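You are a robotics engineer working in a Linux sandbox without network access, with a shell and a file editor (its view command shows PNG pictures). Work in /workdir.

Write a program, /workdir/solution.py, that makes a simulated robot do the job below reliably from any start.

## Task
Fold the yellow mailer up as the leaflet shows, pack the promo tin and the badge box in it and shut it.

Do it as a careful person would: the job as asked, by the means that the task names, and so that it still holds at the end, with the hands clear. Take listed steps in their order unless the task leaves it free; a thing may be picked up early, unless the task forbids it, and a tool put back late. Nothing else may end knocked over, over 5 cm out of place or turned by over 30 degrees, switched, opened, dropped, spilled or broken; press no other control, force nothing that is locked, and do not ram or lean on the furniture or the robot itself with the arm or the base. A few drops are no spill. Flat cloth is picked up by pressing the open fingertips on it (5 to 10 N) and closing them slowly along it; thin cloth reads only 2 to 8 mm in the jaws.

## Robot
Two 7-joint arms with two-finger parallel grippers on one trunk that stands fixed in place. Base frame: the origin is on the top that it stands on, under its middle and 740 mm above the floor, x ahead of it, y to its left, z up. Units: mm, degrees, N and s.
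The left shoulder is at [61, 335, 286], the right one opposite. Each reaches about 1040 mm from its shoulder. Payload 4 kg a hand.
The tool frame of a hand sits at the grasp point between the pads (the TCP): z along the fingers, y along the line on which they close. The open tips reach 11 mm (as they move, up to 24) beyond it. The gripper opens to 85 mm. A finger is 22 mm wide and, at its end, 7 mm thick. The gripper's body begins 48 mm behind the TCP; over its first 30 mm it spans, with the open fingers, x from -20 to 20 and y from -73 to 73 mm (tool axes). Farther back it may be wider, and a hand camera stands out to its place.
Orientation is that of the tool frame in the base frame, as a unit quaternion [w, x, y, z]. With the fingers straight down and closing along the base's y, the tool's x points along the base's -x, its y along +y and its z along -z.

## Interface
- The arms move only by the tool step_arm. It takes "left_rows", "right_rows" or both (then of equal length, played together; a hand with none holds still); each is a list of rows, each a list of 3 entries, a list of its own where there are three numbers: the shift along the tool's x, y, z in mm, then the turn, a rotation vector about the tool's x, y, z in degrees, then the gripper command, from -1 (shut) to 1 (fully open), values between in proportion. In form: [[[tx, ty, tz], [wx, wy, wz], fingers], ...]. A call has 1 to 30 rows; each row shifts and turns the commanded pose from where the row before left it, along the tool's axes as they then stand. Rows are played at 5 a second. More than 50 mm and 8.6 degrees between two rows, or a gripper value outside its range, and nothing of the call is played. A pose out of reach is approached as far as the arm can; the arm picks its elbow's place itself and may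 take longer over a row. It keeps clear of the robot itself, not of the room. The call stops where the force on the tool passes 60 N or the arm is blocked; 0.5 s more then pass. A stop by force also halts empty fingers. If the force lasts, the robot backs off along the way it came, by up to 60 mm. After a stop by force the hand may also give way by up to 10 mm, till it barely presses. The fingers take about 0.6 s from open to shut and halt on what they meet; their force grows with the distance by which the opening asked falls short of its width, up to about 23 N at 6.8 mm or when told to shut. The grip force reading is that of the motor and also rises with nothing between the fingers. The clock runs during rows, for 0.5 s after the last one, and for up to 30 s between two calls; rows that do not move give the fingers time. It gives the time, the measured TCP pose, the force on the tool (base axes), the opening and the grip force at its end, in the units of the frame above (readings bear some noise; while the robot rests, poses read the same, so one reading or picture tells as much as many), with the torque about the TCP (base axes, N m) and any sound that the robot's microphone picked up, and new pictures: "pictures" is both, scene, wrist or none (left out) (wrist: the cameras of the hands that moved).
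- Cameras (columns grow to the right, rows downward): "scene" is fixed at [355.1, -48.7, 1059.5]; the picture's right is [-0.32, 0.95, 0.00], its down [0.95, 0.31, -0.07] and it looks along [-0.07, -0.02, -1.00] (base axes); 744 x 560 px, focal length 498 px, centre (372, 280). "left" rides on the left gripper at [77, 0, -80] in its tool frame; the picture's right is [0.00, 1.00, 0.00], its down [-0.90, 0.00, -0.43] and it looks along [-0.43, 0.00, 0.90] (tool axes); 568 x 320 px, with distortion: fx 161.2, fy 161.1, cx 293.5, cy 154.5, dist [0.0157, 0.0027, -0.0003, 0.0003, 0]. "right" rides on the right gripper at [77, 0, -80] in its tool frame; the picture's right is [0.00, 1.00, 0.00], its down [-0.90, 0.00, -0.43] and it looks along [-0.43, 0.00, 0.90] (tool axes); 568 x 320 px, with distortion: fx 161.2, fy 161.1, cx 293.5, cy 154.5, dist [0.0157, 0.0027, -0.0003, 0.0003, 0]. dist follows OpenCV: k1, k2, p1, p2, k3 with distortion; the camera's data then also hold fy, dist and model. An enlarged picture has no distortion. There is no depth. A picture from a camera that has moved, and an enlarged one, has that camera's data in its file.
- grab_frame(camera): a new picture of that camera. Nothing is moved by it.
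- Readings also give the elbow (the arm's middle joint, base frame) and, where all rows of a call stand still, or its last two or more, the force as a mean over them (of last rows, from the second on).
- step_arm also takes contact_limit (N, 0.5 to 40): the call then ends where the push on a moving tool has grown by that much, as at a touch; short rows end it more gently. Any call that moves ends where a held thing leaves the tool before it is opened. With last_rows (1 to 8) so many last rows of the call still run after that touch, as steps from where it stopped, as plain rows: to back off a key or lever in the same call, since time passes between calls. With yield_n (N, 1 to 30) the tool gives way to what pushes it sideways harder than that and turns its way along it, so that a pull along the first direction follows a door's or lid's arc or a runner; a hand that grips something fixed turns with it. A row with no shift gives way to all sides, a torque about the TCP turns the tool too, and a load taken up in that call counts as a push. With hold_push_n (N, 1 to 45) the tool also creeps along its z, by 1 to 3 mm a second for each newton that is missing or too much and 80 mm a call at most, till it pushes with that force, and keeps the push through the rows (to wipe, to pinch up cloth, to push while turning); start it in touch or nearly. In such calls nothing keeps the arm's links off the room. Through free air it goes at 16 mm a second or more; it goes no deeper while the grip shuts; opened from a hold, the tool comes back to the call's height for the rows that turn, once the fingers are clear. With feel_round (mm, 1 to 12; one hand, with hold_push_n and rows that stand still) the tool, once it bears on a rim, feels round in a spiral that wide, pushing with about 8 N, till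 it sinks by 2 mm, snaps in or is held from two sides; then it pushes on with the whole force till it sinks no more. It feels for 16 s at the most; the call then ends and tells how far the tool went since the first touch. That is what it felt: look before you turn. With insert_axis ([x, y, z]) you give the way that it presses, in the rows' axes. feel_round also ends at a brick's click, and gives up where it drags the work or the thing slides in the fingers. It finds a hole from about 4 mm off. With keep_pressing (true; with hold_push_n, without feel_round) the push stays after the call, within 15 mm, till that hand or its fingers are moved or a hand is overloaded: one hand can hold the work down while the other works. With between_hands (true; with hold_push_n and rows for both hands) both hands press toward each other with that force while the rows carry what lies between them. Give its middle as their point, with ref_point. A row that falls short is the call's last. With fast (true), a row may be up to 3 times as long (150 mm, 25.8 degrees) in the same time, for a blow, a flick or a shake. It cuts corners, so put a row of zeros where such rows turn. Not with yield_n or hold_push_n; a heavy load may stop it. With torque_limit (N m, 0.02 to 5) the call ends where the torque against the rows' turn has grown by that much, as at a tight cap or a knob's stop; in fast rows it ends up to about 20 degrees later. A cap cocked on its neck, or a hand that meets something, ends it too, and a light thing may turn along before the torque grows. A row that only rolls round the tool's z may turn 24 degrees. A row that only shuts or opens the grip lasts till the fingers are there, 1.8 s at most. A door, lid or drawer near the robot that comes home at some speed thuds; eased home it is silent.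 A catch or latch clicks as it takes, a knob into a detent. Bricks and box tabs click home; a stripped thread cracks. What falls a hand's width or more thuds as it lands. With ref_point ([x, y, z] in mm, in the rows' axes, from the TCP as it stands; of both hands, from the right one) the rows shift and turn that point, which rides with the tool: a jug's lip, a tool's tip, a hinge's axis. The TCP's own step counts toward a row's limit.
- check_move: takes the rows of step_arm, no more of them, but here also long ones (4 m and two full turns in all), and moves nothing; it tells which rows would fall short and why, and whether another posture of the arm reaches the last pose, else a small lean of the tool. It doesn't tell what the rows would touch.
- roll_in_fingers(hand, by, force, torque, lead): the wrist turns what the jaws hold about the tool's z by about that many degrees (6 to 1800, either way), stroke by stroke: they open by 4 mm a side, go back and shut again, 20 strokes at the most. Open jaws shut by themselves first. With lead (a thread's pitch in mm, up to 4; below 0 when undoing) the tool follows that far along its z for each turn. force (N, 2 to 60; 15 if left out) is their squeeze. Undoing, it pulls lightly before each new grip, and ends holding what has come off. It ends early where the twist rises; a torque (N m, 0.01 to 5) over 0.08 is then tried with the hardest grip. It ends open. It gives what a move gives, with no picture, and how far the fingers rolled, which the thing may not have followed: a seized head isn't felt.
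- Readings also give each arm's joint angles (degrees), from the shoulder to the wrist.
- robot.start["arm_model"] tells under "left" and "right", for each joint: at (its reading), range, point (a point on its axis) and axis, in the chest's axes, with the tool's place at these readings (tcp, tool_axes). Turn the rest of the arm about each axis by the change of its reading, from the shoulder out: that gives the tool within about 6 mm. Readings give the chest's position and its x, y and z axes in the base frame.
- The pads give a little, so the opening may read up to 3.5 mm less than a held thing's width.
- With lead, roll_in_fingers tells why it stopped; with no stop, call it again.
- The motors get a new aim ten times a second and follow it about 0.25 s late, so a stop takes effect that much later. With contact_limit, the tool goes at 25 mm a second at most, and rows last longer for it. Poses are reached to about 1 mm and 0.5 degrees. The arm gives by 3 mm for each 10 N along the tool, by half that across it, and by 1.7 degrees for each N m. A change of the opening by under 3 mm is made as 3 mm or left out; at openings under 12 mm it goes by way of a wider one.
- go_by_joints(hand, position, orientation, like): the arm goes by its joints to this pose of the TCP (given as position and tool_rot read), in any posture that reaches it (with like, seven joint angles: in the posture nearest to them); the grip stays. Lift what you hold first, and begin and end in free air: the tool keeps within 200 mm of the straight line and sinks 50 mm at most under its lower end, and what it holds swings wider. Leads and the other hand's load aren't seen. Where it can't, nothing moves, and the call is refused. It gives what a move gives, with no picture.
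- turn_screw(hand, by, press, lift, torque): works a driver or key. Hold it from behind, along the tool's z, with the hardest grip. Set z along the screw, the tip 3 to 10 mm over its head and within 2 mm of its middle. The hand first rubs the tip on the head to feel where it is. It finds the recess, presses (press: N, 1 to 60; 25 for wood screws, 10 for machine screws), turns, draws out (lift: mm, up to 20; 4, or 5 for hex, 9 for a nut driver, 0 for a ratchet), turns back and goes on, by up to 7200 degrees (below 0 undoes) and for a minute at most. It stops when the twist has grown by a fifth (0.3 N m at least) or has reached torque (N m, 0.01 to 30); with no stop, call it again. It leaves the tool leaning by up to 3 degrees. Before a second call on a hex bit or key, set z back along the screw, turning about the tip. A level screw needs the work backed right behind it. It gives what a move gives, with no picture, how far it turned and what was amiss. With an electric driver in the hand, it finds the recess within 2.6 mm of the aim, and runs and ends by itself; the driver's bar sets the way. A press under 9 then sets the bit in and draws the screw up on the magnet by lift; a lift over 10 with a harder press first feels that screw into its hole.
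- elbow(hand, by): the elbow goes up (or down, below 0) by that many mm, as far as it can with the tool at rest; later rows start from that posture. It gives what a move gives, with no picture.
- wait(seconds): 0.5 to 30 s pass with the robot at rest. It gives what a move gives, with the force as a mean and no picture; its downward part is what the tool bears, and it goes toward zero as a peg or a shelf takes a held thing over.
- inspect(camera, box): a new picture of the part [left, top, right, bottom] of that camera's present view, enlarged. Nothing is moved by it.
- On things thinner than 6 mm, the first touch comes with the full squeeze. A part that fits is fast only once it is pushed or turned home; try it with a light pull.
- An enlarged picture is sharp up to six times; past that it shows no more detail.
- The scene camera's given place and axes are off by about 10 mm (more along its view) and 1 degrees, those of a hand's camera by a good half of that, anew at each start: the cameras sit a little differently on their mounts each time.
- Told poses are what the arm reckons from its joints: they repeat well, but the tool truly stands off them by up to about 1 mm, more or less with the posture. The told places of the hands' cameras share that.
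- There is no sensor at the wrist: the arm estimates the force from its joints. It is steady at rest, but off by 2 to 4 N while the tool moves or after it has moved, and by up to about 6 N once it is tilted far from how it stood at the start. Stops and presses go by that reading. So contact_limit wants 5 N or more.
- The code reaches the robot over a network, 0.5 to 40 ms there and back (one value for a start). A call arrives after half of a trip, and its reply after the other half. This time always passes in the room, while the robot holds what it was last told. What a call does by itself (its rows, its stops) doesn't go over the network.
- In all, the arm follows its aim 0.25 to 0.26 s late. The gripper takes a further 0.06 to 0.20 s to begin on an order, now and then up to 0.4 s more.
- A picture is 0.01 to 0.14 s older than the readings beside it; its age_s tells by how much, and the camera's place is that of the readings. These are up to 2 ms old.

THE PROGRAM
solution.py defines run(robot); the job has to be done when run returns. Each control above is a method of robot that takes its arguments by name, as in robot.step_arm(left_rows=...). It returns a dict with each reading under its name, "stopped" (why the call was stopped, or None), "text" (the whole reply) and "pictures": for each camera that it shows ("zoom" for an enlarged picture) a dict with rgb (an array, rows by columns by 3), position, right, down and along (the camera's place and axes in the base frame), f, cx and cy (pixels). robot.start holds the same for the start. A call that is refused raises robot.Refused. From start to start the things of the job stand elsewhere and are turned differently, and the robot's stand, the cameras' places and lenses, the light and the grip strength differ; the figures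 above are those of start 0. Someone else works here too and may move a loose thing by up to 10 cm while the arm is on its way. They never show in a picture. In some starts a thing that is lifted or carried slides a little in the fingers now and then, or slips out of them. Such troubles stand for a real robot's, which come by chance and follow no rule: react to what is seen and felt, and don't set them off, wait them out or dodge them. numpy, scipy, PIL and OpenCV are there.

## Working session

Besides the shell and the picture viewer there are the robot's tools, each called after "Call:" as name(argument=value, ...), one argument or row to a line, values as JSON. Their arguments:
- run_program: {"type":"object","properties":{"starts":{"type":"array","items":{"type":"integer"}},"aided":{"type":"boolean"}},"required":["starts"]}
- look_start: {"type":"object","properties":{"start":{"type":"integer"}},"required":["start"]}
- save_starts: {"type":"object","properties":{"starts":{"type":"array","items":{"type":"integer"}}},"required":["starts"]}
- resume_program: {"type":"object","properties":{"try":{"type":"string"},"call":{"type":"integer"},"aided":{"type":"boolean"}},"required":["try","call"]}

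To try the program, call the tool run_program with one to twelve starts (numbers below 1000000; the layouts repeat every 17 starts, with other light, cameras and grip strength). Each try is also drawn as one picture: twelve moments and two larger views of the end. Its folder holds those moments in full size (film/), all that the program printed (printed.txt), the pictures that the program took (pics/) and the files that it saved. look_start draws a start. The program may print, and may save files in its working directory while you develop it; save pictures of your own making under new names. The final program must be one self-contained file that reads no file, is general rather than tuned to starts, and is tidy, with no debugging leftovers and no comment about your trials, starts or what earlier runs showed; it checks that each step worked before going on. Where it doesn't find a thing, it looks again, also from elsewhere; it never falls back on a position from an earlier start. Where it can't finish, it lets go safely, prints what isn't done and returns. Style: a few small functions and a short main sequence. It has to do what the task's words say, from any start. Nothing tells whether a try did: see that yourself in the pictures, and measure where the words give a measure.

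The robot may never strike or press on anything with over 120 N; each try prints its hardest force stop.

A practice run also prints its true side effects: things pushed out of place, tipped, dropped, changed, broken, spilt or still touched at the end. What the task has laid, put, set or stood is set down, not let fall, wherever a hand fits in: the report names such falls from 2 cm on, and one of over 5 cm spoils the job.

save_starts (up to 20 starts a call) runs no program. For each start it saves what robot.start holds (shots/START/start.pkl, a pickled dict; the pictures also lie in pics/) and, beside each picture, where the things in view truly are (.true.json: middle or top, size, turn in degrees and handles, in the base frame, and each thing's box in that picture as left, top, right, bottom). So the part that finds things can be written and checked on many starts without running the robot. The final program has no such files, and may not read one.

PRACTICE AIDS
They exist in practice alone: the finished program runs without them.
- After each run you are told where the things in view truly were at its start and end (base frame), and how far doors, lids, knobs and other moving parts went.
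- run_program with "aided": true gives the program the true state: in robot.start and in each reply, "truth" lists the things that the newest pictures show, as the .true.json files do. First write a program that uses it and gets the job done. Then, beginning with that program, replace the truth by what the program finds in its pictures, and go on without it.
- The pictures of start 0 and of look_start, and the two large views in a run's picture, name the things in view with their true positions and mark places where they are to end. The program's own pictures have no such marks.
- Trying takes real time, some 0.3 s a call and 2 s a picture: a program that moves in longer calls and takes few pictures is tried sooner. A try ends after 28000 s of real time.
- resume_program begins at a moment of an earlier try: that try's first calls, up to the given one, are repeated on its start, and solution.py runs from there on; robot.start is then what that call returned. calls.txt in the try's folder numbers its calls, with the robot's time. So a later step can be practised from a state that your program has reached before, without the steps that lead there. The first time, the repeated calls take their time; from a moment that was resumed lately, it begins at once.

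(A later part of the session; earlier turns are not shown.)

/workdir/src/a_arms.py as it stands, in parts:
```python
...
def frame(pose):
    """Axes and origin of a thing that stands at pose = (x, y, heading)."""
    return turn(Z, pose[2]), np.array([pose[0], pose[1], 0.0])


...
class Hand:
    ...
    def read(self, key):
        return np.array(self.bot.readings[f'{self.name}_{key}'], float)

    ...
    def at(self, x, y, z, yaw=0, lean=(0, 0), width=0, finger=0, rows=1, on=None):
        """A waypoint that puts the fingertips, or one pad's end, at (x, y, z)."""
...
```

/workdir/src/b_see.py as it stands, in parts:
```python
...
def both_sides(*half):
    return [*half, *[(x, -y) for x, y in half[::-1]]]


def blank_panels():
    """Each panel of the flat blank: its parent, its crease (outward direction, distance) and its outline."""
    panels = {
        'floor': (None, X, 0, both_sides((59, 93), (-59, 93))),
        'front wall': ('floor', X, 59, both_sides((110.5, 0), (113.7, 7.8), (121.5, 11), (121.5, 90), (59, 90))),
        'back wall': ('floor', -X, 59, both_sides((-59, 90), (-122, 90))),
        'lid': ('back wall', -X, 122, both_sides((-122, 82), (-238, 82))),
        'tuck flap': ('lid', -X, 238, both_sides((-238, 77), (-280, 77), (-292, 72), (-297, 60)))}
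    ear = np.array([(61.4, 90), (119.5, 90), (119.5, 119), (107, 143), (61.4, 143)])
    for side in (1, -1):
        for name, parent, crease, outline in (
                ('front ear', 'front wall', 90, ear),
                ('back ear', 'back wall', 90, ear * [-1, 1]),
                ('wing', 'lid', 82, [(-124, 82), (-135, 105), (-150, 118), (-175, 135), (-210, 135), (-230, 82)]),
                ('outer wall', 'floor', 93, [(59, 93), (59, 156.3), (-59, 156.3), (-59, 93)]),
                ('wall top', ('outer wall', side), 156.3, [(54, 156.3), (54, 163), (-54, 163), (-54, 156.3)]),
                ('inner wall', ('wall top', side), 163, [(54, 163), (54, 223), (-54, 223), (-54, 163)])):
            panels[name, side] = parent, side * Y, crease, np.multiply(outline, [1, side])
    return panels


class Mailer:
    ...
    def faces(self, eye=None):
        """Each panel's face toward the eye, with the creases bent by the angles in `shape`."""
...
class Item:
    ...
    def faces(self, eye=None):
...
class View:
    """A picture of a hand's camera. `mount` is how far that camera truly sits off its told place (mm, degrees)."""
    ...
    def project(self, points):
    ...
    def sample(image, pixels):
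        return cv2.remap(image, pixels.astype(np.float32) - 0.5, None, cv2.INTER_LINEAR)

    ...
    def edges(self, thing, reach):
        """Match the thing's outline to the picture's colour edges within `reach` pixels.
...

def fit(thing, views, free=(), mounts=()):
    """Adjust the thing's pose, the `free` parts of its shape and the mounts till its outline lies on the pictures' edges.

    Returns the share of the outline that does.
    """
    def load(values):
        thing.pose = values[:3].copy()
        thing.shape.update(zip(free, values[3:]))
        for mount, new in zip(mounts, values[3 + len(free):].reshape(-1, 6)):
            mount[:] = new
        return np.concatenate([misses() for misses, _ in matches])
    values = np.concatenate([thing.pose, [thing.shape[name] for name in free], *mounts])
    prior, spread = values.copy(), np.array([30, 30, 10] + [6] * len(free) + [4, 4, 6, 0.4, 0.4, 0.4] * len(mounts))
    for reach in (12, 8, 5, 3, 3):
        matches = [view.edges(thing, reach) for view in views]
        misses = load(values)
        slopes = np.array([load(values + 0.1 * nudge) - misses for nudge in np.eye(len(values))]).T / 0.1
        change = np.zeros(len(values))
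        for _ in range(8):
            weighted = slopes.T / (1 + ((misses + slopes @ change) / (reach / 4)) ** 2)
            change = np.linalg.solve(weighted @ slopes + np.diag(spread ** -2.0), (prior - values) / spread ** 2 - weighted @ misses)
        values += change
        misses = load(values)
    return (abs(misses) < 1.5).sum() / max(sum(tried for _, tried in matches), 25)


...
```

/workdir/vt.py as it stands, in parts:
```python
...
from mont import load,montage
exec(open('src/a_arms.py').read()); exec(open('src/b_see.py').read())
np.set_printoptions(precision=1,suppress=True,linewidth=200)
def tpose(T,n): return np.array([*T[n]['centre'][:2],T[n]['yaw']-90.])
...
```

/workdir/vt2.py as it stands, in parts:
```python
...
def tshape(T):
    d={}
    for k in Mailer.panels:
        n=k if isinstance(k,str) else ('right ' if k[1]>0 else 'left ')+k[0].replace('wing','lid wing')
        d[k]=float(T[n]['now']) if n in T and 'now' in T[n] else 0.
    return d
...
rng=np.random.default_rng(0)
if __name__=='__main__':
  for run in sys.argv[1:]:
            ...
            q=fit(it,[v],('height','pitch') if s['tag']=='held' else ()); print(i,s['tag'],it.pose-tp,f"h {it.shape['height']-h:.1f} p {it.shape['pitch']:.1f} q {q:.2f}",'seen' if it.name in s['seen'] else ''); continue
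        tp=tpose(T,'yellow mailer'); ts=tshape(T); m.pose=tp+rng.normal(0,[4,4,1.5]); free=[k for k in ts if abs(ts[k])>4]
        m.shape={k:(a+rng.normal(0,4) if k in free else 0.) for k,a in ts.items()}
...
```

View /workdir/pics/s.png

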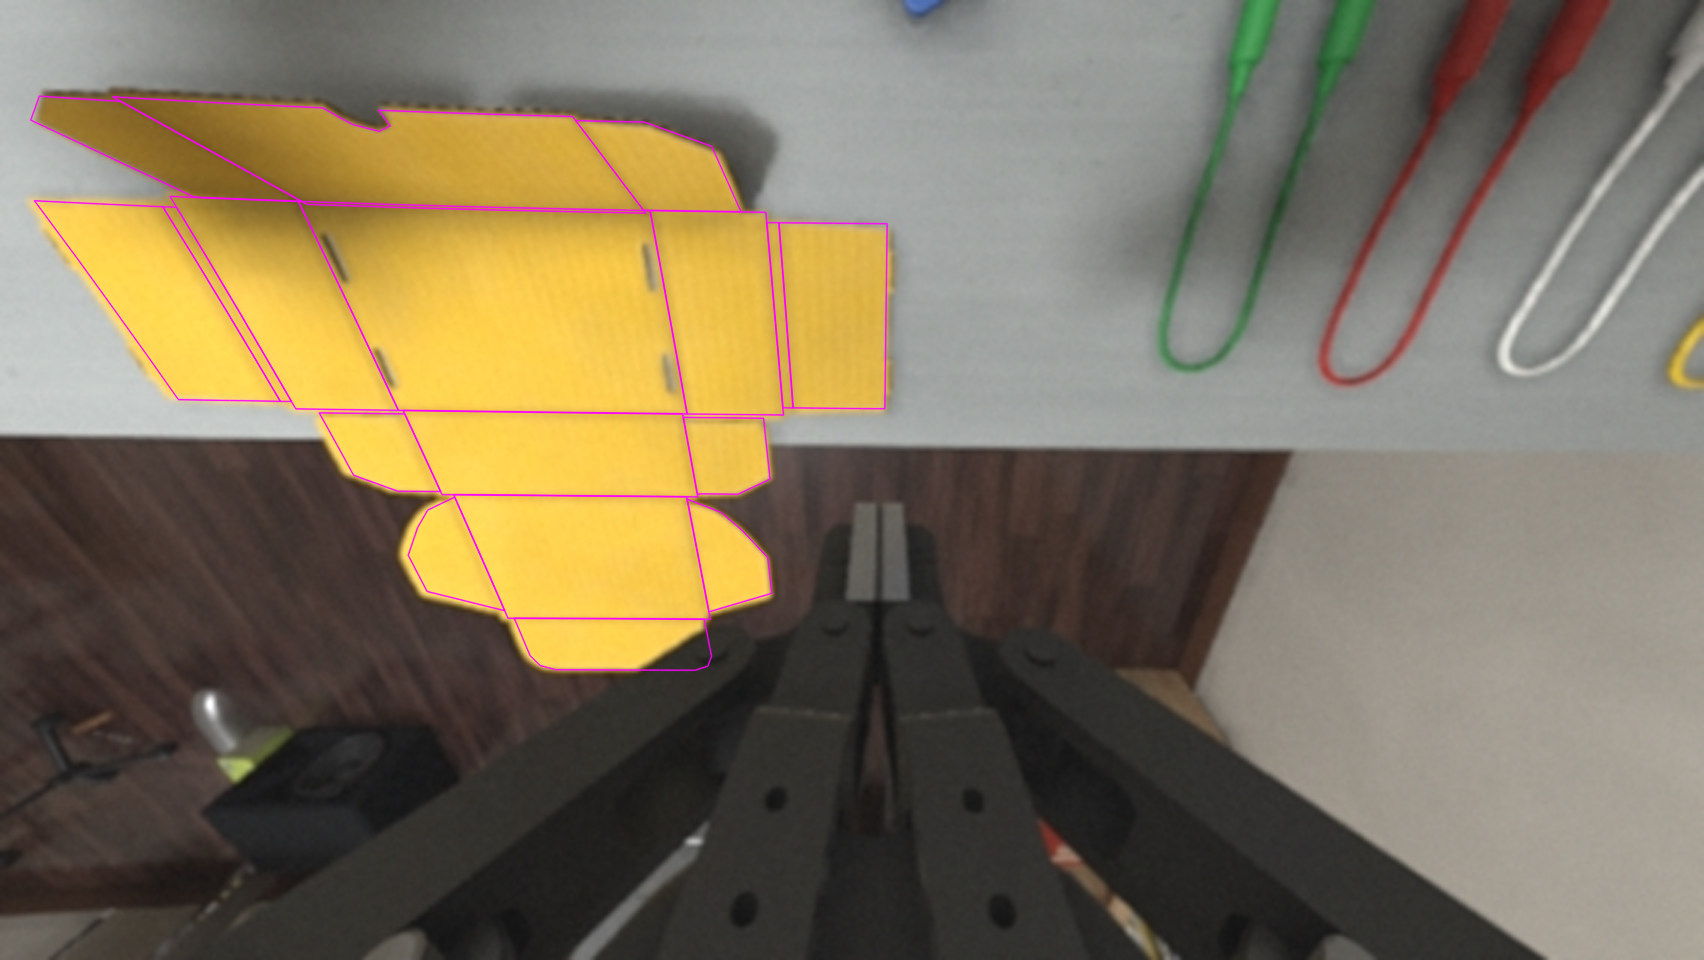

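```bash
cd /workdir && cat > vt4.py <<'E'
from vt2 import *
import pickle,os
# cache calibrations
runs=['045_start17','050_start25','050_start28','050_start30','052_start21','052_start23','052_start32','042_start3']
def calib(run):
    S=load(run); M={'left':np.zeros(6),'right':np.zeros(6)}; V=[View(s['pic'],M[s['hand']],float(s['width'])) for s in S[:6]]
    m=Mailer(); m.pose=tpose(S[6]['truth'],'yellow mailer'); fit(m,V,mounts=list(M.values())); return S,m,M,V
if __name__=='__main__':
    # mean rectified picture of the blank
    k=3; gx,gy=np.meshgrid(np.arange(-310,135,1/k),np.arange(-240,240,1/k),indexing='ij'); tot=0; n=0
    for run in runs[:7]:
        S,m,M,V=calib(run); A,c=frame(m.pose); P=np.stack([gx,gy,0*gx+3],-1)@A.T+c
        for v in V:
            px=v.project(P); g=v.sample(v.rgb,px)@m.colour; w=v.sample(v.clear,px)*(v.sample(v.rgb,px).max(-1)>110)
            g=g/np.median(g[(abs(gx)<50)&(abs(gy)<200)&(w>.9)]); tot=tot+g*w; n=n+w
    im=tot/np.maximum(n,1e-3); n2=n+n[:,::-1]; im=(tot+tot[:,::-1])/np.maximum(n2,1e-3); np.save('blank.npy',im)
    im=cv2.cvtColor(np.uint8(np.clip(im,0,1.2)*200),cv2.COLOR_GRAY2RGB); m=Mailer()
    for f in m.faces(): cv2.polylines(im,[np.int32(8*k*(f[:,1::-1]+[240,310]))],True,(255,0,255),1,cv2.LINE_AA,3)
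    cv2.imwrite('pics/s.png',im[:,690:].transpose(1,0,2))
    im=np.load('blank.npy'); at=lambda x,y:im[int(round((x+310)*k)),int(round((y+240)*k))]
    def edge(p,d):
        t=np.arange(-9,9,1/k); v=np.array([at(*(np.array(p)+u*np.array(d))) for u in t]); v=(v-v[-6:].mean())/(v[:6].mean()-v[-6:].mean()); return np.round(np.array(p)+(-9+v.sum()/k-.5/k)*np.array(d),1)
    for p,d in (((121.5,50),(1,0)),((119.5,105),(1,0)),((85,143),(0,1)),((-85,143),(0,1)),((113,131),(.89,.46)),((54,195),(1,0)),((-54,195),(-1,0)),((0,223),(0,1)),((31,226),(0,1)),((-195,135),(0,1)),((-220,108),(-.94,.35)),((-162,126),(.56,.83)),((-143,112),(.65,.76)),((-260,77),(0,1)),((-297,20),(-1,0)),((-292,72),(-.7,.7))): print(p,edge(p,d))
E
python3 vt4.py
```

```text
(121.5, 50) [121.6  50. ]
(119.5, 105) [118.7 105. ]
(85, 143) [ 85.  144.3]
(-85, 143) [-85.  143.9]
(113, 131) [111.8 130.4]
(54, 195) [ 54.3 195. ]
(-54, 195) [-54.5 195. ]
(0, 223) [  0.  223.2]
(31, 226) [ 31.  225.7]
(-195, 135) [-195.   135.1]
(-220, 108) [-220.6  108.2]
(-162, 126) [-161.3  127.1]
(-143, 112) [-142.4  112.7]
(-260, 77) [-260.    76.8]
(-297, 20) [-295.2   20. ]
(-292, 72) [-289.5   69.5]
```

View /workdir/pics/s.png

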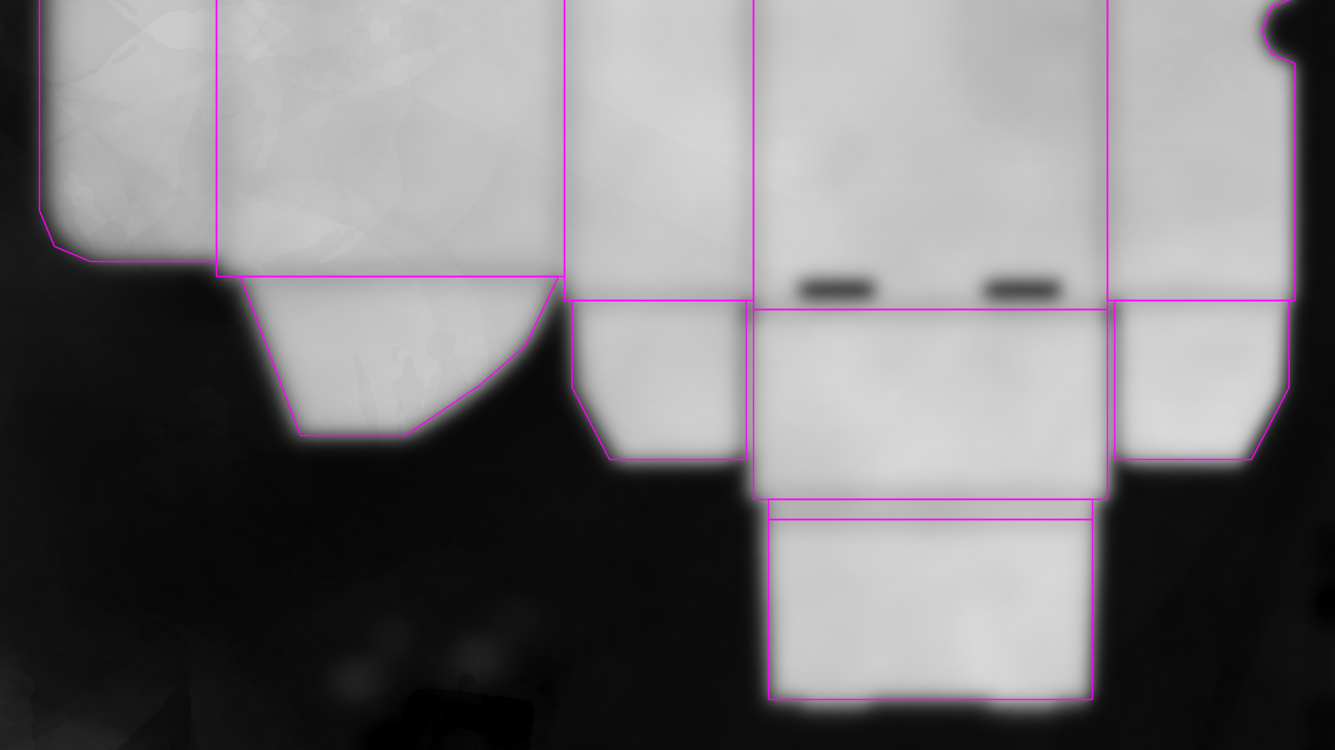

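```bash
cd /workdir && python3 - <<'E'
p='src/b_see.py'; s=open(p).read()
s=s.replace("both_sides((-238, 77), (-280, 77), (-292, 72), (-297, 60))","both_sides((-238, 77), (-277, 77), (-290, 70), (-295.5, 58))")
s=s.replace("[(61.4, 90), (119.5, 90), (119.5, 119), (107, 143), (61.4, 143)]","[(61.4, 90), (119, 90), (119, 117), (105, 144), (61.4, 144)]")
s=s.replace("[(-124, 82), (-135, 105), (-150, 118), (-175, 135), (-210, 135), (-230, 82)]","[(-124, 82), (-135, 106), (-150, 119), (-173, 135), (-210.5, 135), (-230.5, 82)]")
s=s.replace("[(54, 163), (54, 223), (-54, 223), (-54, 163)]","[\n                    (54, 163), (54, 223), (47, 226), (16, 226), (13, 223), (-13, 223), (-16, 226), (-47, 226), (-54, 223), (-54, 163)]")
open(p,'w').write(s)
E
cat > vt5.py <<'E'
from vt4 import *
E=[]
for run in runs[:7]:
    S,m,M,V=calib(run); o=[]
    p0=m.pose-tpose(S[6]['truth'],'yellow mailer')
    for i,s in enumerate(S[7:],7):
        if s['tag'] not in('front','turned','back','ear','swap','side','braced','locked','tray','packed','shut') or 'yellow mailer' not in s['seen'] or s['truth']['yellow mailer']['centre'][2]<0: continue
        v=View(s['pic'],M[s['hand']],float(s['width'])); T=s['truth']; tp=tpose(T,'yellow mailer'); ts=tshape(T); m.pose=tp+rng.normal(0,[4,4,1.5])
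        fixed=s['tag'] in('tray','packed','shut')
        free=[k for k in ts if abs(ts[k])>4 and not fixed]+(['lid'] if fixed else [])
        m.shape={k:(a+rng.normal(0,3) if k in free else a*(abs(a)>4)) for k,a in ts.items()}
        q=fit(m,[v],free); d=m.pose-tp; E.append(d); o.append(f"{s['tag'][:3]}{s['hand'][0]}[{d[0]:.1f} {d[1]:.1f} {d[2]:.1f}]{q:.1f}")
    print(run,p0,' '.join(o))
print(np.mean(E,0),np.std(E,0))
E
python3 vt5.py
```

```text
045_start17 [-0.6 -1.1 -0. ] frol[0.8 0.7 0.2]0.8 turl[-0.5 -1.5 0.4]0.9 turr[-0.5 0.5 0.2]0.9 bacr[-0.6 -0.2 0.5]0.9 earr[-2.0 -1.6 -0.2]0.9 earr[-1.3 0.7 -0.3]0.9 swal[-0.4 0.7 -0.0]0.9 earl[-0.7 0.8 -0.0]0.9 earl[-0.7 0.5 0.0]0.9 sidl[-1.0 -0.6 0.3]0.8 swar[-1.2 -0.2 -0.1]0.9 sidr[-1.4 0.2 -0.3]0.9 brar[-0.1 -0.9 -0.8]0.9 locl[-2.1 2.2 0.1]0.9 trar[0.3 -0.7 -0.4]0.9 tral[-0.7 0.4 0.6]0.9
050_start25 [0.6 0.4 0.5] fror[1.3 -1.2 -0.0]0.9 turr[-0.4 -1.1 -0.1]1.0 turl[0.4 -2.5 -0.2]1.0 bacr[-0.8 -1.6 -0.0]0.9 earr[-0.5 -0.8 0.6]0.9 earr[-0.6 -0.8 0.5]0.9 swal[0.5 -1.0 0.6]1.0 earl[-0.1 -2.0 0.5]0.9 earl[-0.3 -2.5 0.6]0.9 sidl[-0.9 -2.4 0.9]0.8 swar[-0.8 -0.6 0.6]0.9 sidr[-1.1 -0.9 0.5]0.8 brar[-0.2 -1.8 0.3]0.9
050_start28 [1.1 1.7 0.2] fror[1.5 1.6 -0.0]0.9 turr[-0.8 2.2 0.2]0.9 turl[-0.3 -0.7 -0.2]0.8 bacr[-2.2 2.6 0.5]0.9 earr[-1.4 1.5 0.8]0.9 earr[-1.6 1.6 0.4]0.9 swal[-0.8 -0.7 0.1]0.8 earl[-0.7 -0.9 0.1]0.8 earl[-0.8 -1.2 0.2]0.9 sidl[-1.5 -1.8 0.4]0.7 swar[-2.7 1.1 0.6]0.9 sidr[-2.3 2.0 0.5]0.9 brar[-0.3 0.9 0.1]0.9
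050_start30 [-0.2 -0.8 -0.4] frol[0.6 0.1 -0.4]0.8 turl[0.2 -1.8 -0.1]1.0 turr[0.7 2.7 0.3]0.9 bacr[-1.0 1.3 0.1]0.9 earr[-1.7 0.5 0.6]0.9 earr[-0.4 1.9 0.5]0.9 swal[-0.9 1.1 0.3]1.0 earl[-0.9 -0.2 0.2]0.9 earl[0.3 0.1 0.4]0.9 sidl[-1.5 -1.5 0.5]0.9 swar[-0.4 0.3 0.6]1.0 sidr[-0.8 2.5 0.5]0.9 brar[-1.8 0.2 0.7]0.9
052_start21 [ 1.1 -0.4 -0.1] fror[1.3 0.4 0.1]0.9 turr[0.8 1.1 -0.3]1.0 turl[0.3 -1.9 -0.5]0.9 bacr[0.4 0.3 0.3]0.9 earr[-0.2 1.0 -0.4]0.9 earr[0.0 0.4 -0.5]0.9 swal[-1.2 0.6 -0.6]1.0 earl[-0.1 -0.4 -0.6]0.9 earl[-0.2 -1.1 -0.5]0.9 sidl[-1.2 -0.8 -0.3]0.9 swar[0.2 0.6 -0.3]1.0 sidr[-0.8 1.2 -0.4]0.9 brar[-1.0 -0.5 -0.4]0.9 locl[-1.0 -0.0 -0.7]0.7 trar[-0.0 0.6 -0.9]0.9 tral[-1.6 -0.5 -0.6]0.8 trar[-0.1 0.5 -0.6]0.9 pacl[-1.4 -0.0 -0.4]0.8 tral[-1.7 -0.4 -0.6]0.9 pacr[0.1 0.3 -0.6]0.9 shur[0.5 0.3 0.1]0.8 shul[0.5 -0.8 0.3]0.8
052_start23 [0.3 0.1 0.4] frol[1.2 0.2 -0.3]0.8 turl[-1.6 -1.1 -0.4]1.0 turr[1.2 -0.3 -0.1]0.7 bacr[1.0 -2.1 0.4]0.8 earr[1.4 -1.7 0.6]0.8 earr[1.0 -2.0 0.6]0.8 swal[-1.9 1.0 0.3]1.0 earl[-2.1 -0.2 0.4]0.9 earl[-0.8 0.0 0.7]0.9 sidl[-2.3 -1.1 0.8]0.9 swar[0.6 -2.7 0.7]0.9 sidr[-0.3 -1.6 0.6]0.9 brar[1.0 -3.6 0.4]0.9 locl[-1.4 0.4 0.5]0.7 trar[2.5 -1.8 0.5]0.8 tral[-2.7 0.2 -0.4]0.9 trar[2.0 -0.9 -0.5]0.9
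052_start32 [-0.2 -0.4 -0.4] frol[-1.0 0.8 0.2]0.8
[-0.5 -0.2  0.1] [1.  1.3 0.4]
```

```bash
cd /workdir && python3 - <<'E'
p='src/b_see.py'; s=open(p).read()
s=s.replace("def fit(thing, views, free=(), mounts=()):","def fit(thing, views, free=(), mounts=(), earlier=()):")
s=s.replace("""    Returns the share of the outline that does.
""","""    `earlier` holds pairs of a view and the thing as it stood then. Returns the share of the outline that fits.
""")
s=s.replace("matches = [view.edges(thing, reach) for view in views]","matches = [view.edges(thing, reach) for view in views] + [view.edges(then, reach) for view, then in earlier]")
open(p,'w').write(s)
p='vt5.py'; s=open(p).read()
s=s.replace("    for i,s in enumerate(S[7:],7):","""    if S[8]['truth']['yellow mailer']['centre'][2]>0 and len(sys.argv)>1:
        import copy; old=copy.deepcopy(m); m.pose=tpose(S[8]['truth'],'yellow mailer'); m.shape['front wall']=55
        fit(m,[View(s['pic'],M[s['hand']],0) for s in S[8:10]],['front wall'],list(M.values()),[(v,old) for v in V])
    for i,s in enumerate(S[7:],7):""")
open(p,'w').write(s)
E
python3 vt5.py 1 | tail -4 | cut -c1-700
```

```text
052_start21 [ 1.1 -0.4 -0.1] fror[1.4 0.6 0.1]0.9 turr[0.9 0.8 -0.3]1.0 turl[0.8 -0.1 -0.4]1.0 bacr[0.4 0.1 0.3]0.9 earr[-0.1 0.8 -0.4]0.9 earr[0.2 0.6 -0.5]0.9 swal[-0.8 1.6 -0.5]1.0 earl[0.5 0.3 -0.5]0.9 earl[0.5 -0.3 -0.4]0.9 sidl[-0.4 0.4 -0.3]0.9 swar[0.4 0.5 -0.3]1.0 sidr[-0.6 1.0 -0.5]0.9 brar[-0.8 -0.5 -0.4]0.9 locl[-0.0 0.0 -0.7]0.7 trar[0.3 0.6 -0.9]0.9 tral[-0.2 0.8 -0.5]0.8 trar[0.2 0.4 -0.6]0.9 pacl[-0.1 1.3 -0.4]0.8 tral[-0.5 0.9 -0.5]0.9 pacr[0.4 0.2 -0.6]0.9 shur[0.7 0.1 0.1]0.8 shul[1.9 0.8 0.6]0.9
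052_start23 [0.3 0.1 0.4] frol[1.1 -0.7 -0.1]0.8 turl[-0.6 -0.5 -0.2]1.0 turr[0.0 -0.9 0.0]1.0 bacr[-0.3 -1.8 0.5]0.9 earr[-0.1 -2.4 0.8]0.9 earr[-0.3 -2.4 0.8]0.9 swal[-0.9 0.8 0.5]1.0 earl[-1.1 -0.3 0.6]0.9 earl[0.3 -0.3 0.8]0.9 sidl[-1.1 -1.0 0.9]0.9 swar[-0.2 -2.6 0.9]1.0 sidr[-0.8 -1.7 0.7]1.0 brar[0.4 -2.5 0.5]0.9 locl[-0.1 -0.2 0.7]0.8 trar[2.1 -2.4 0.4]0.8 tral[-1.3 0.1 -0.3]0.9 trar[1.7 -1.9 -0.6]0.9
052_start32 [-0.2 -0.4 -0.4] frol[-1.0 0.8 0.2]0.8
[-0.3 -0.1  0.1] [0.9 1.1 0.5]
```

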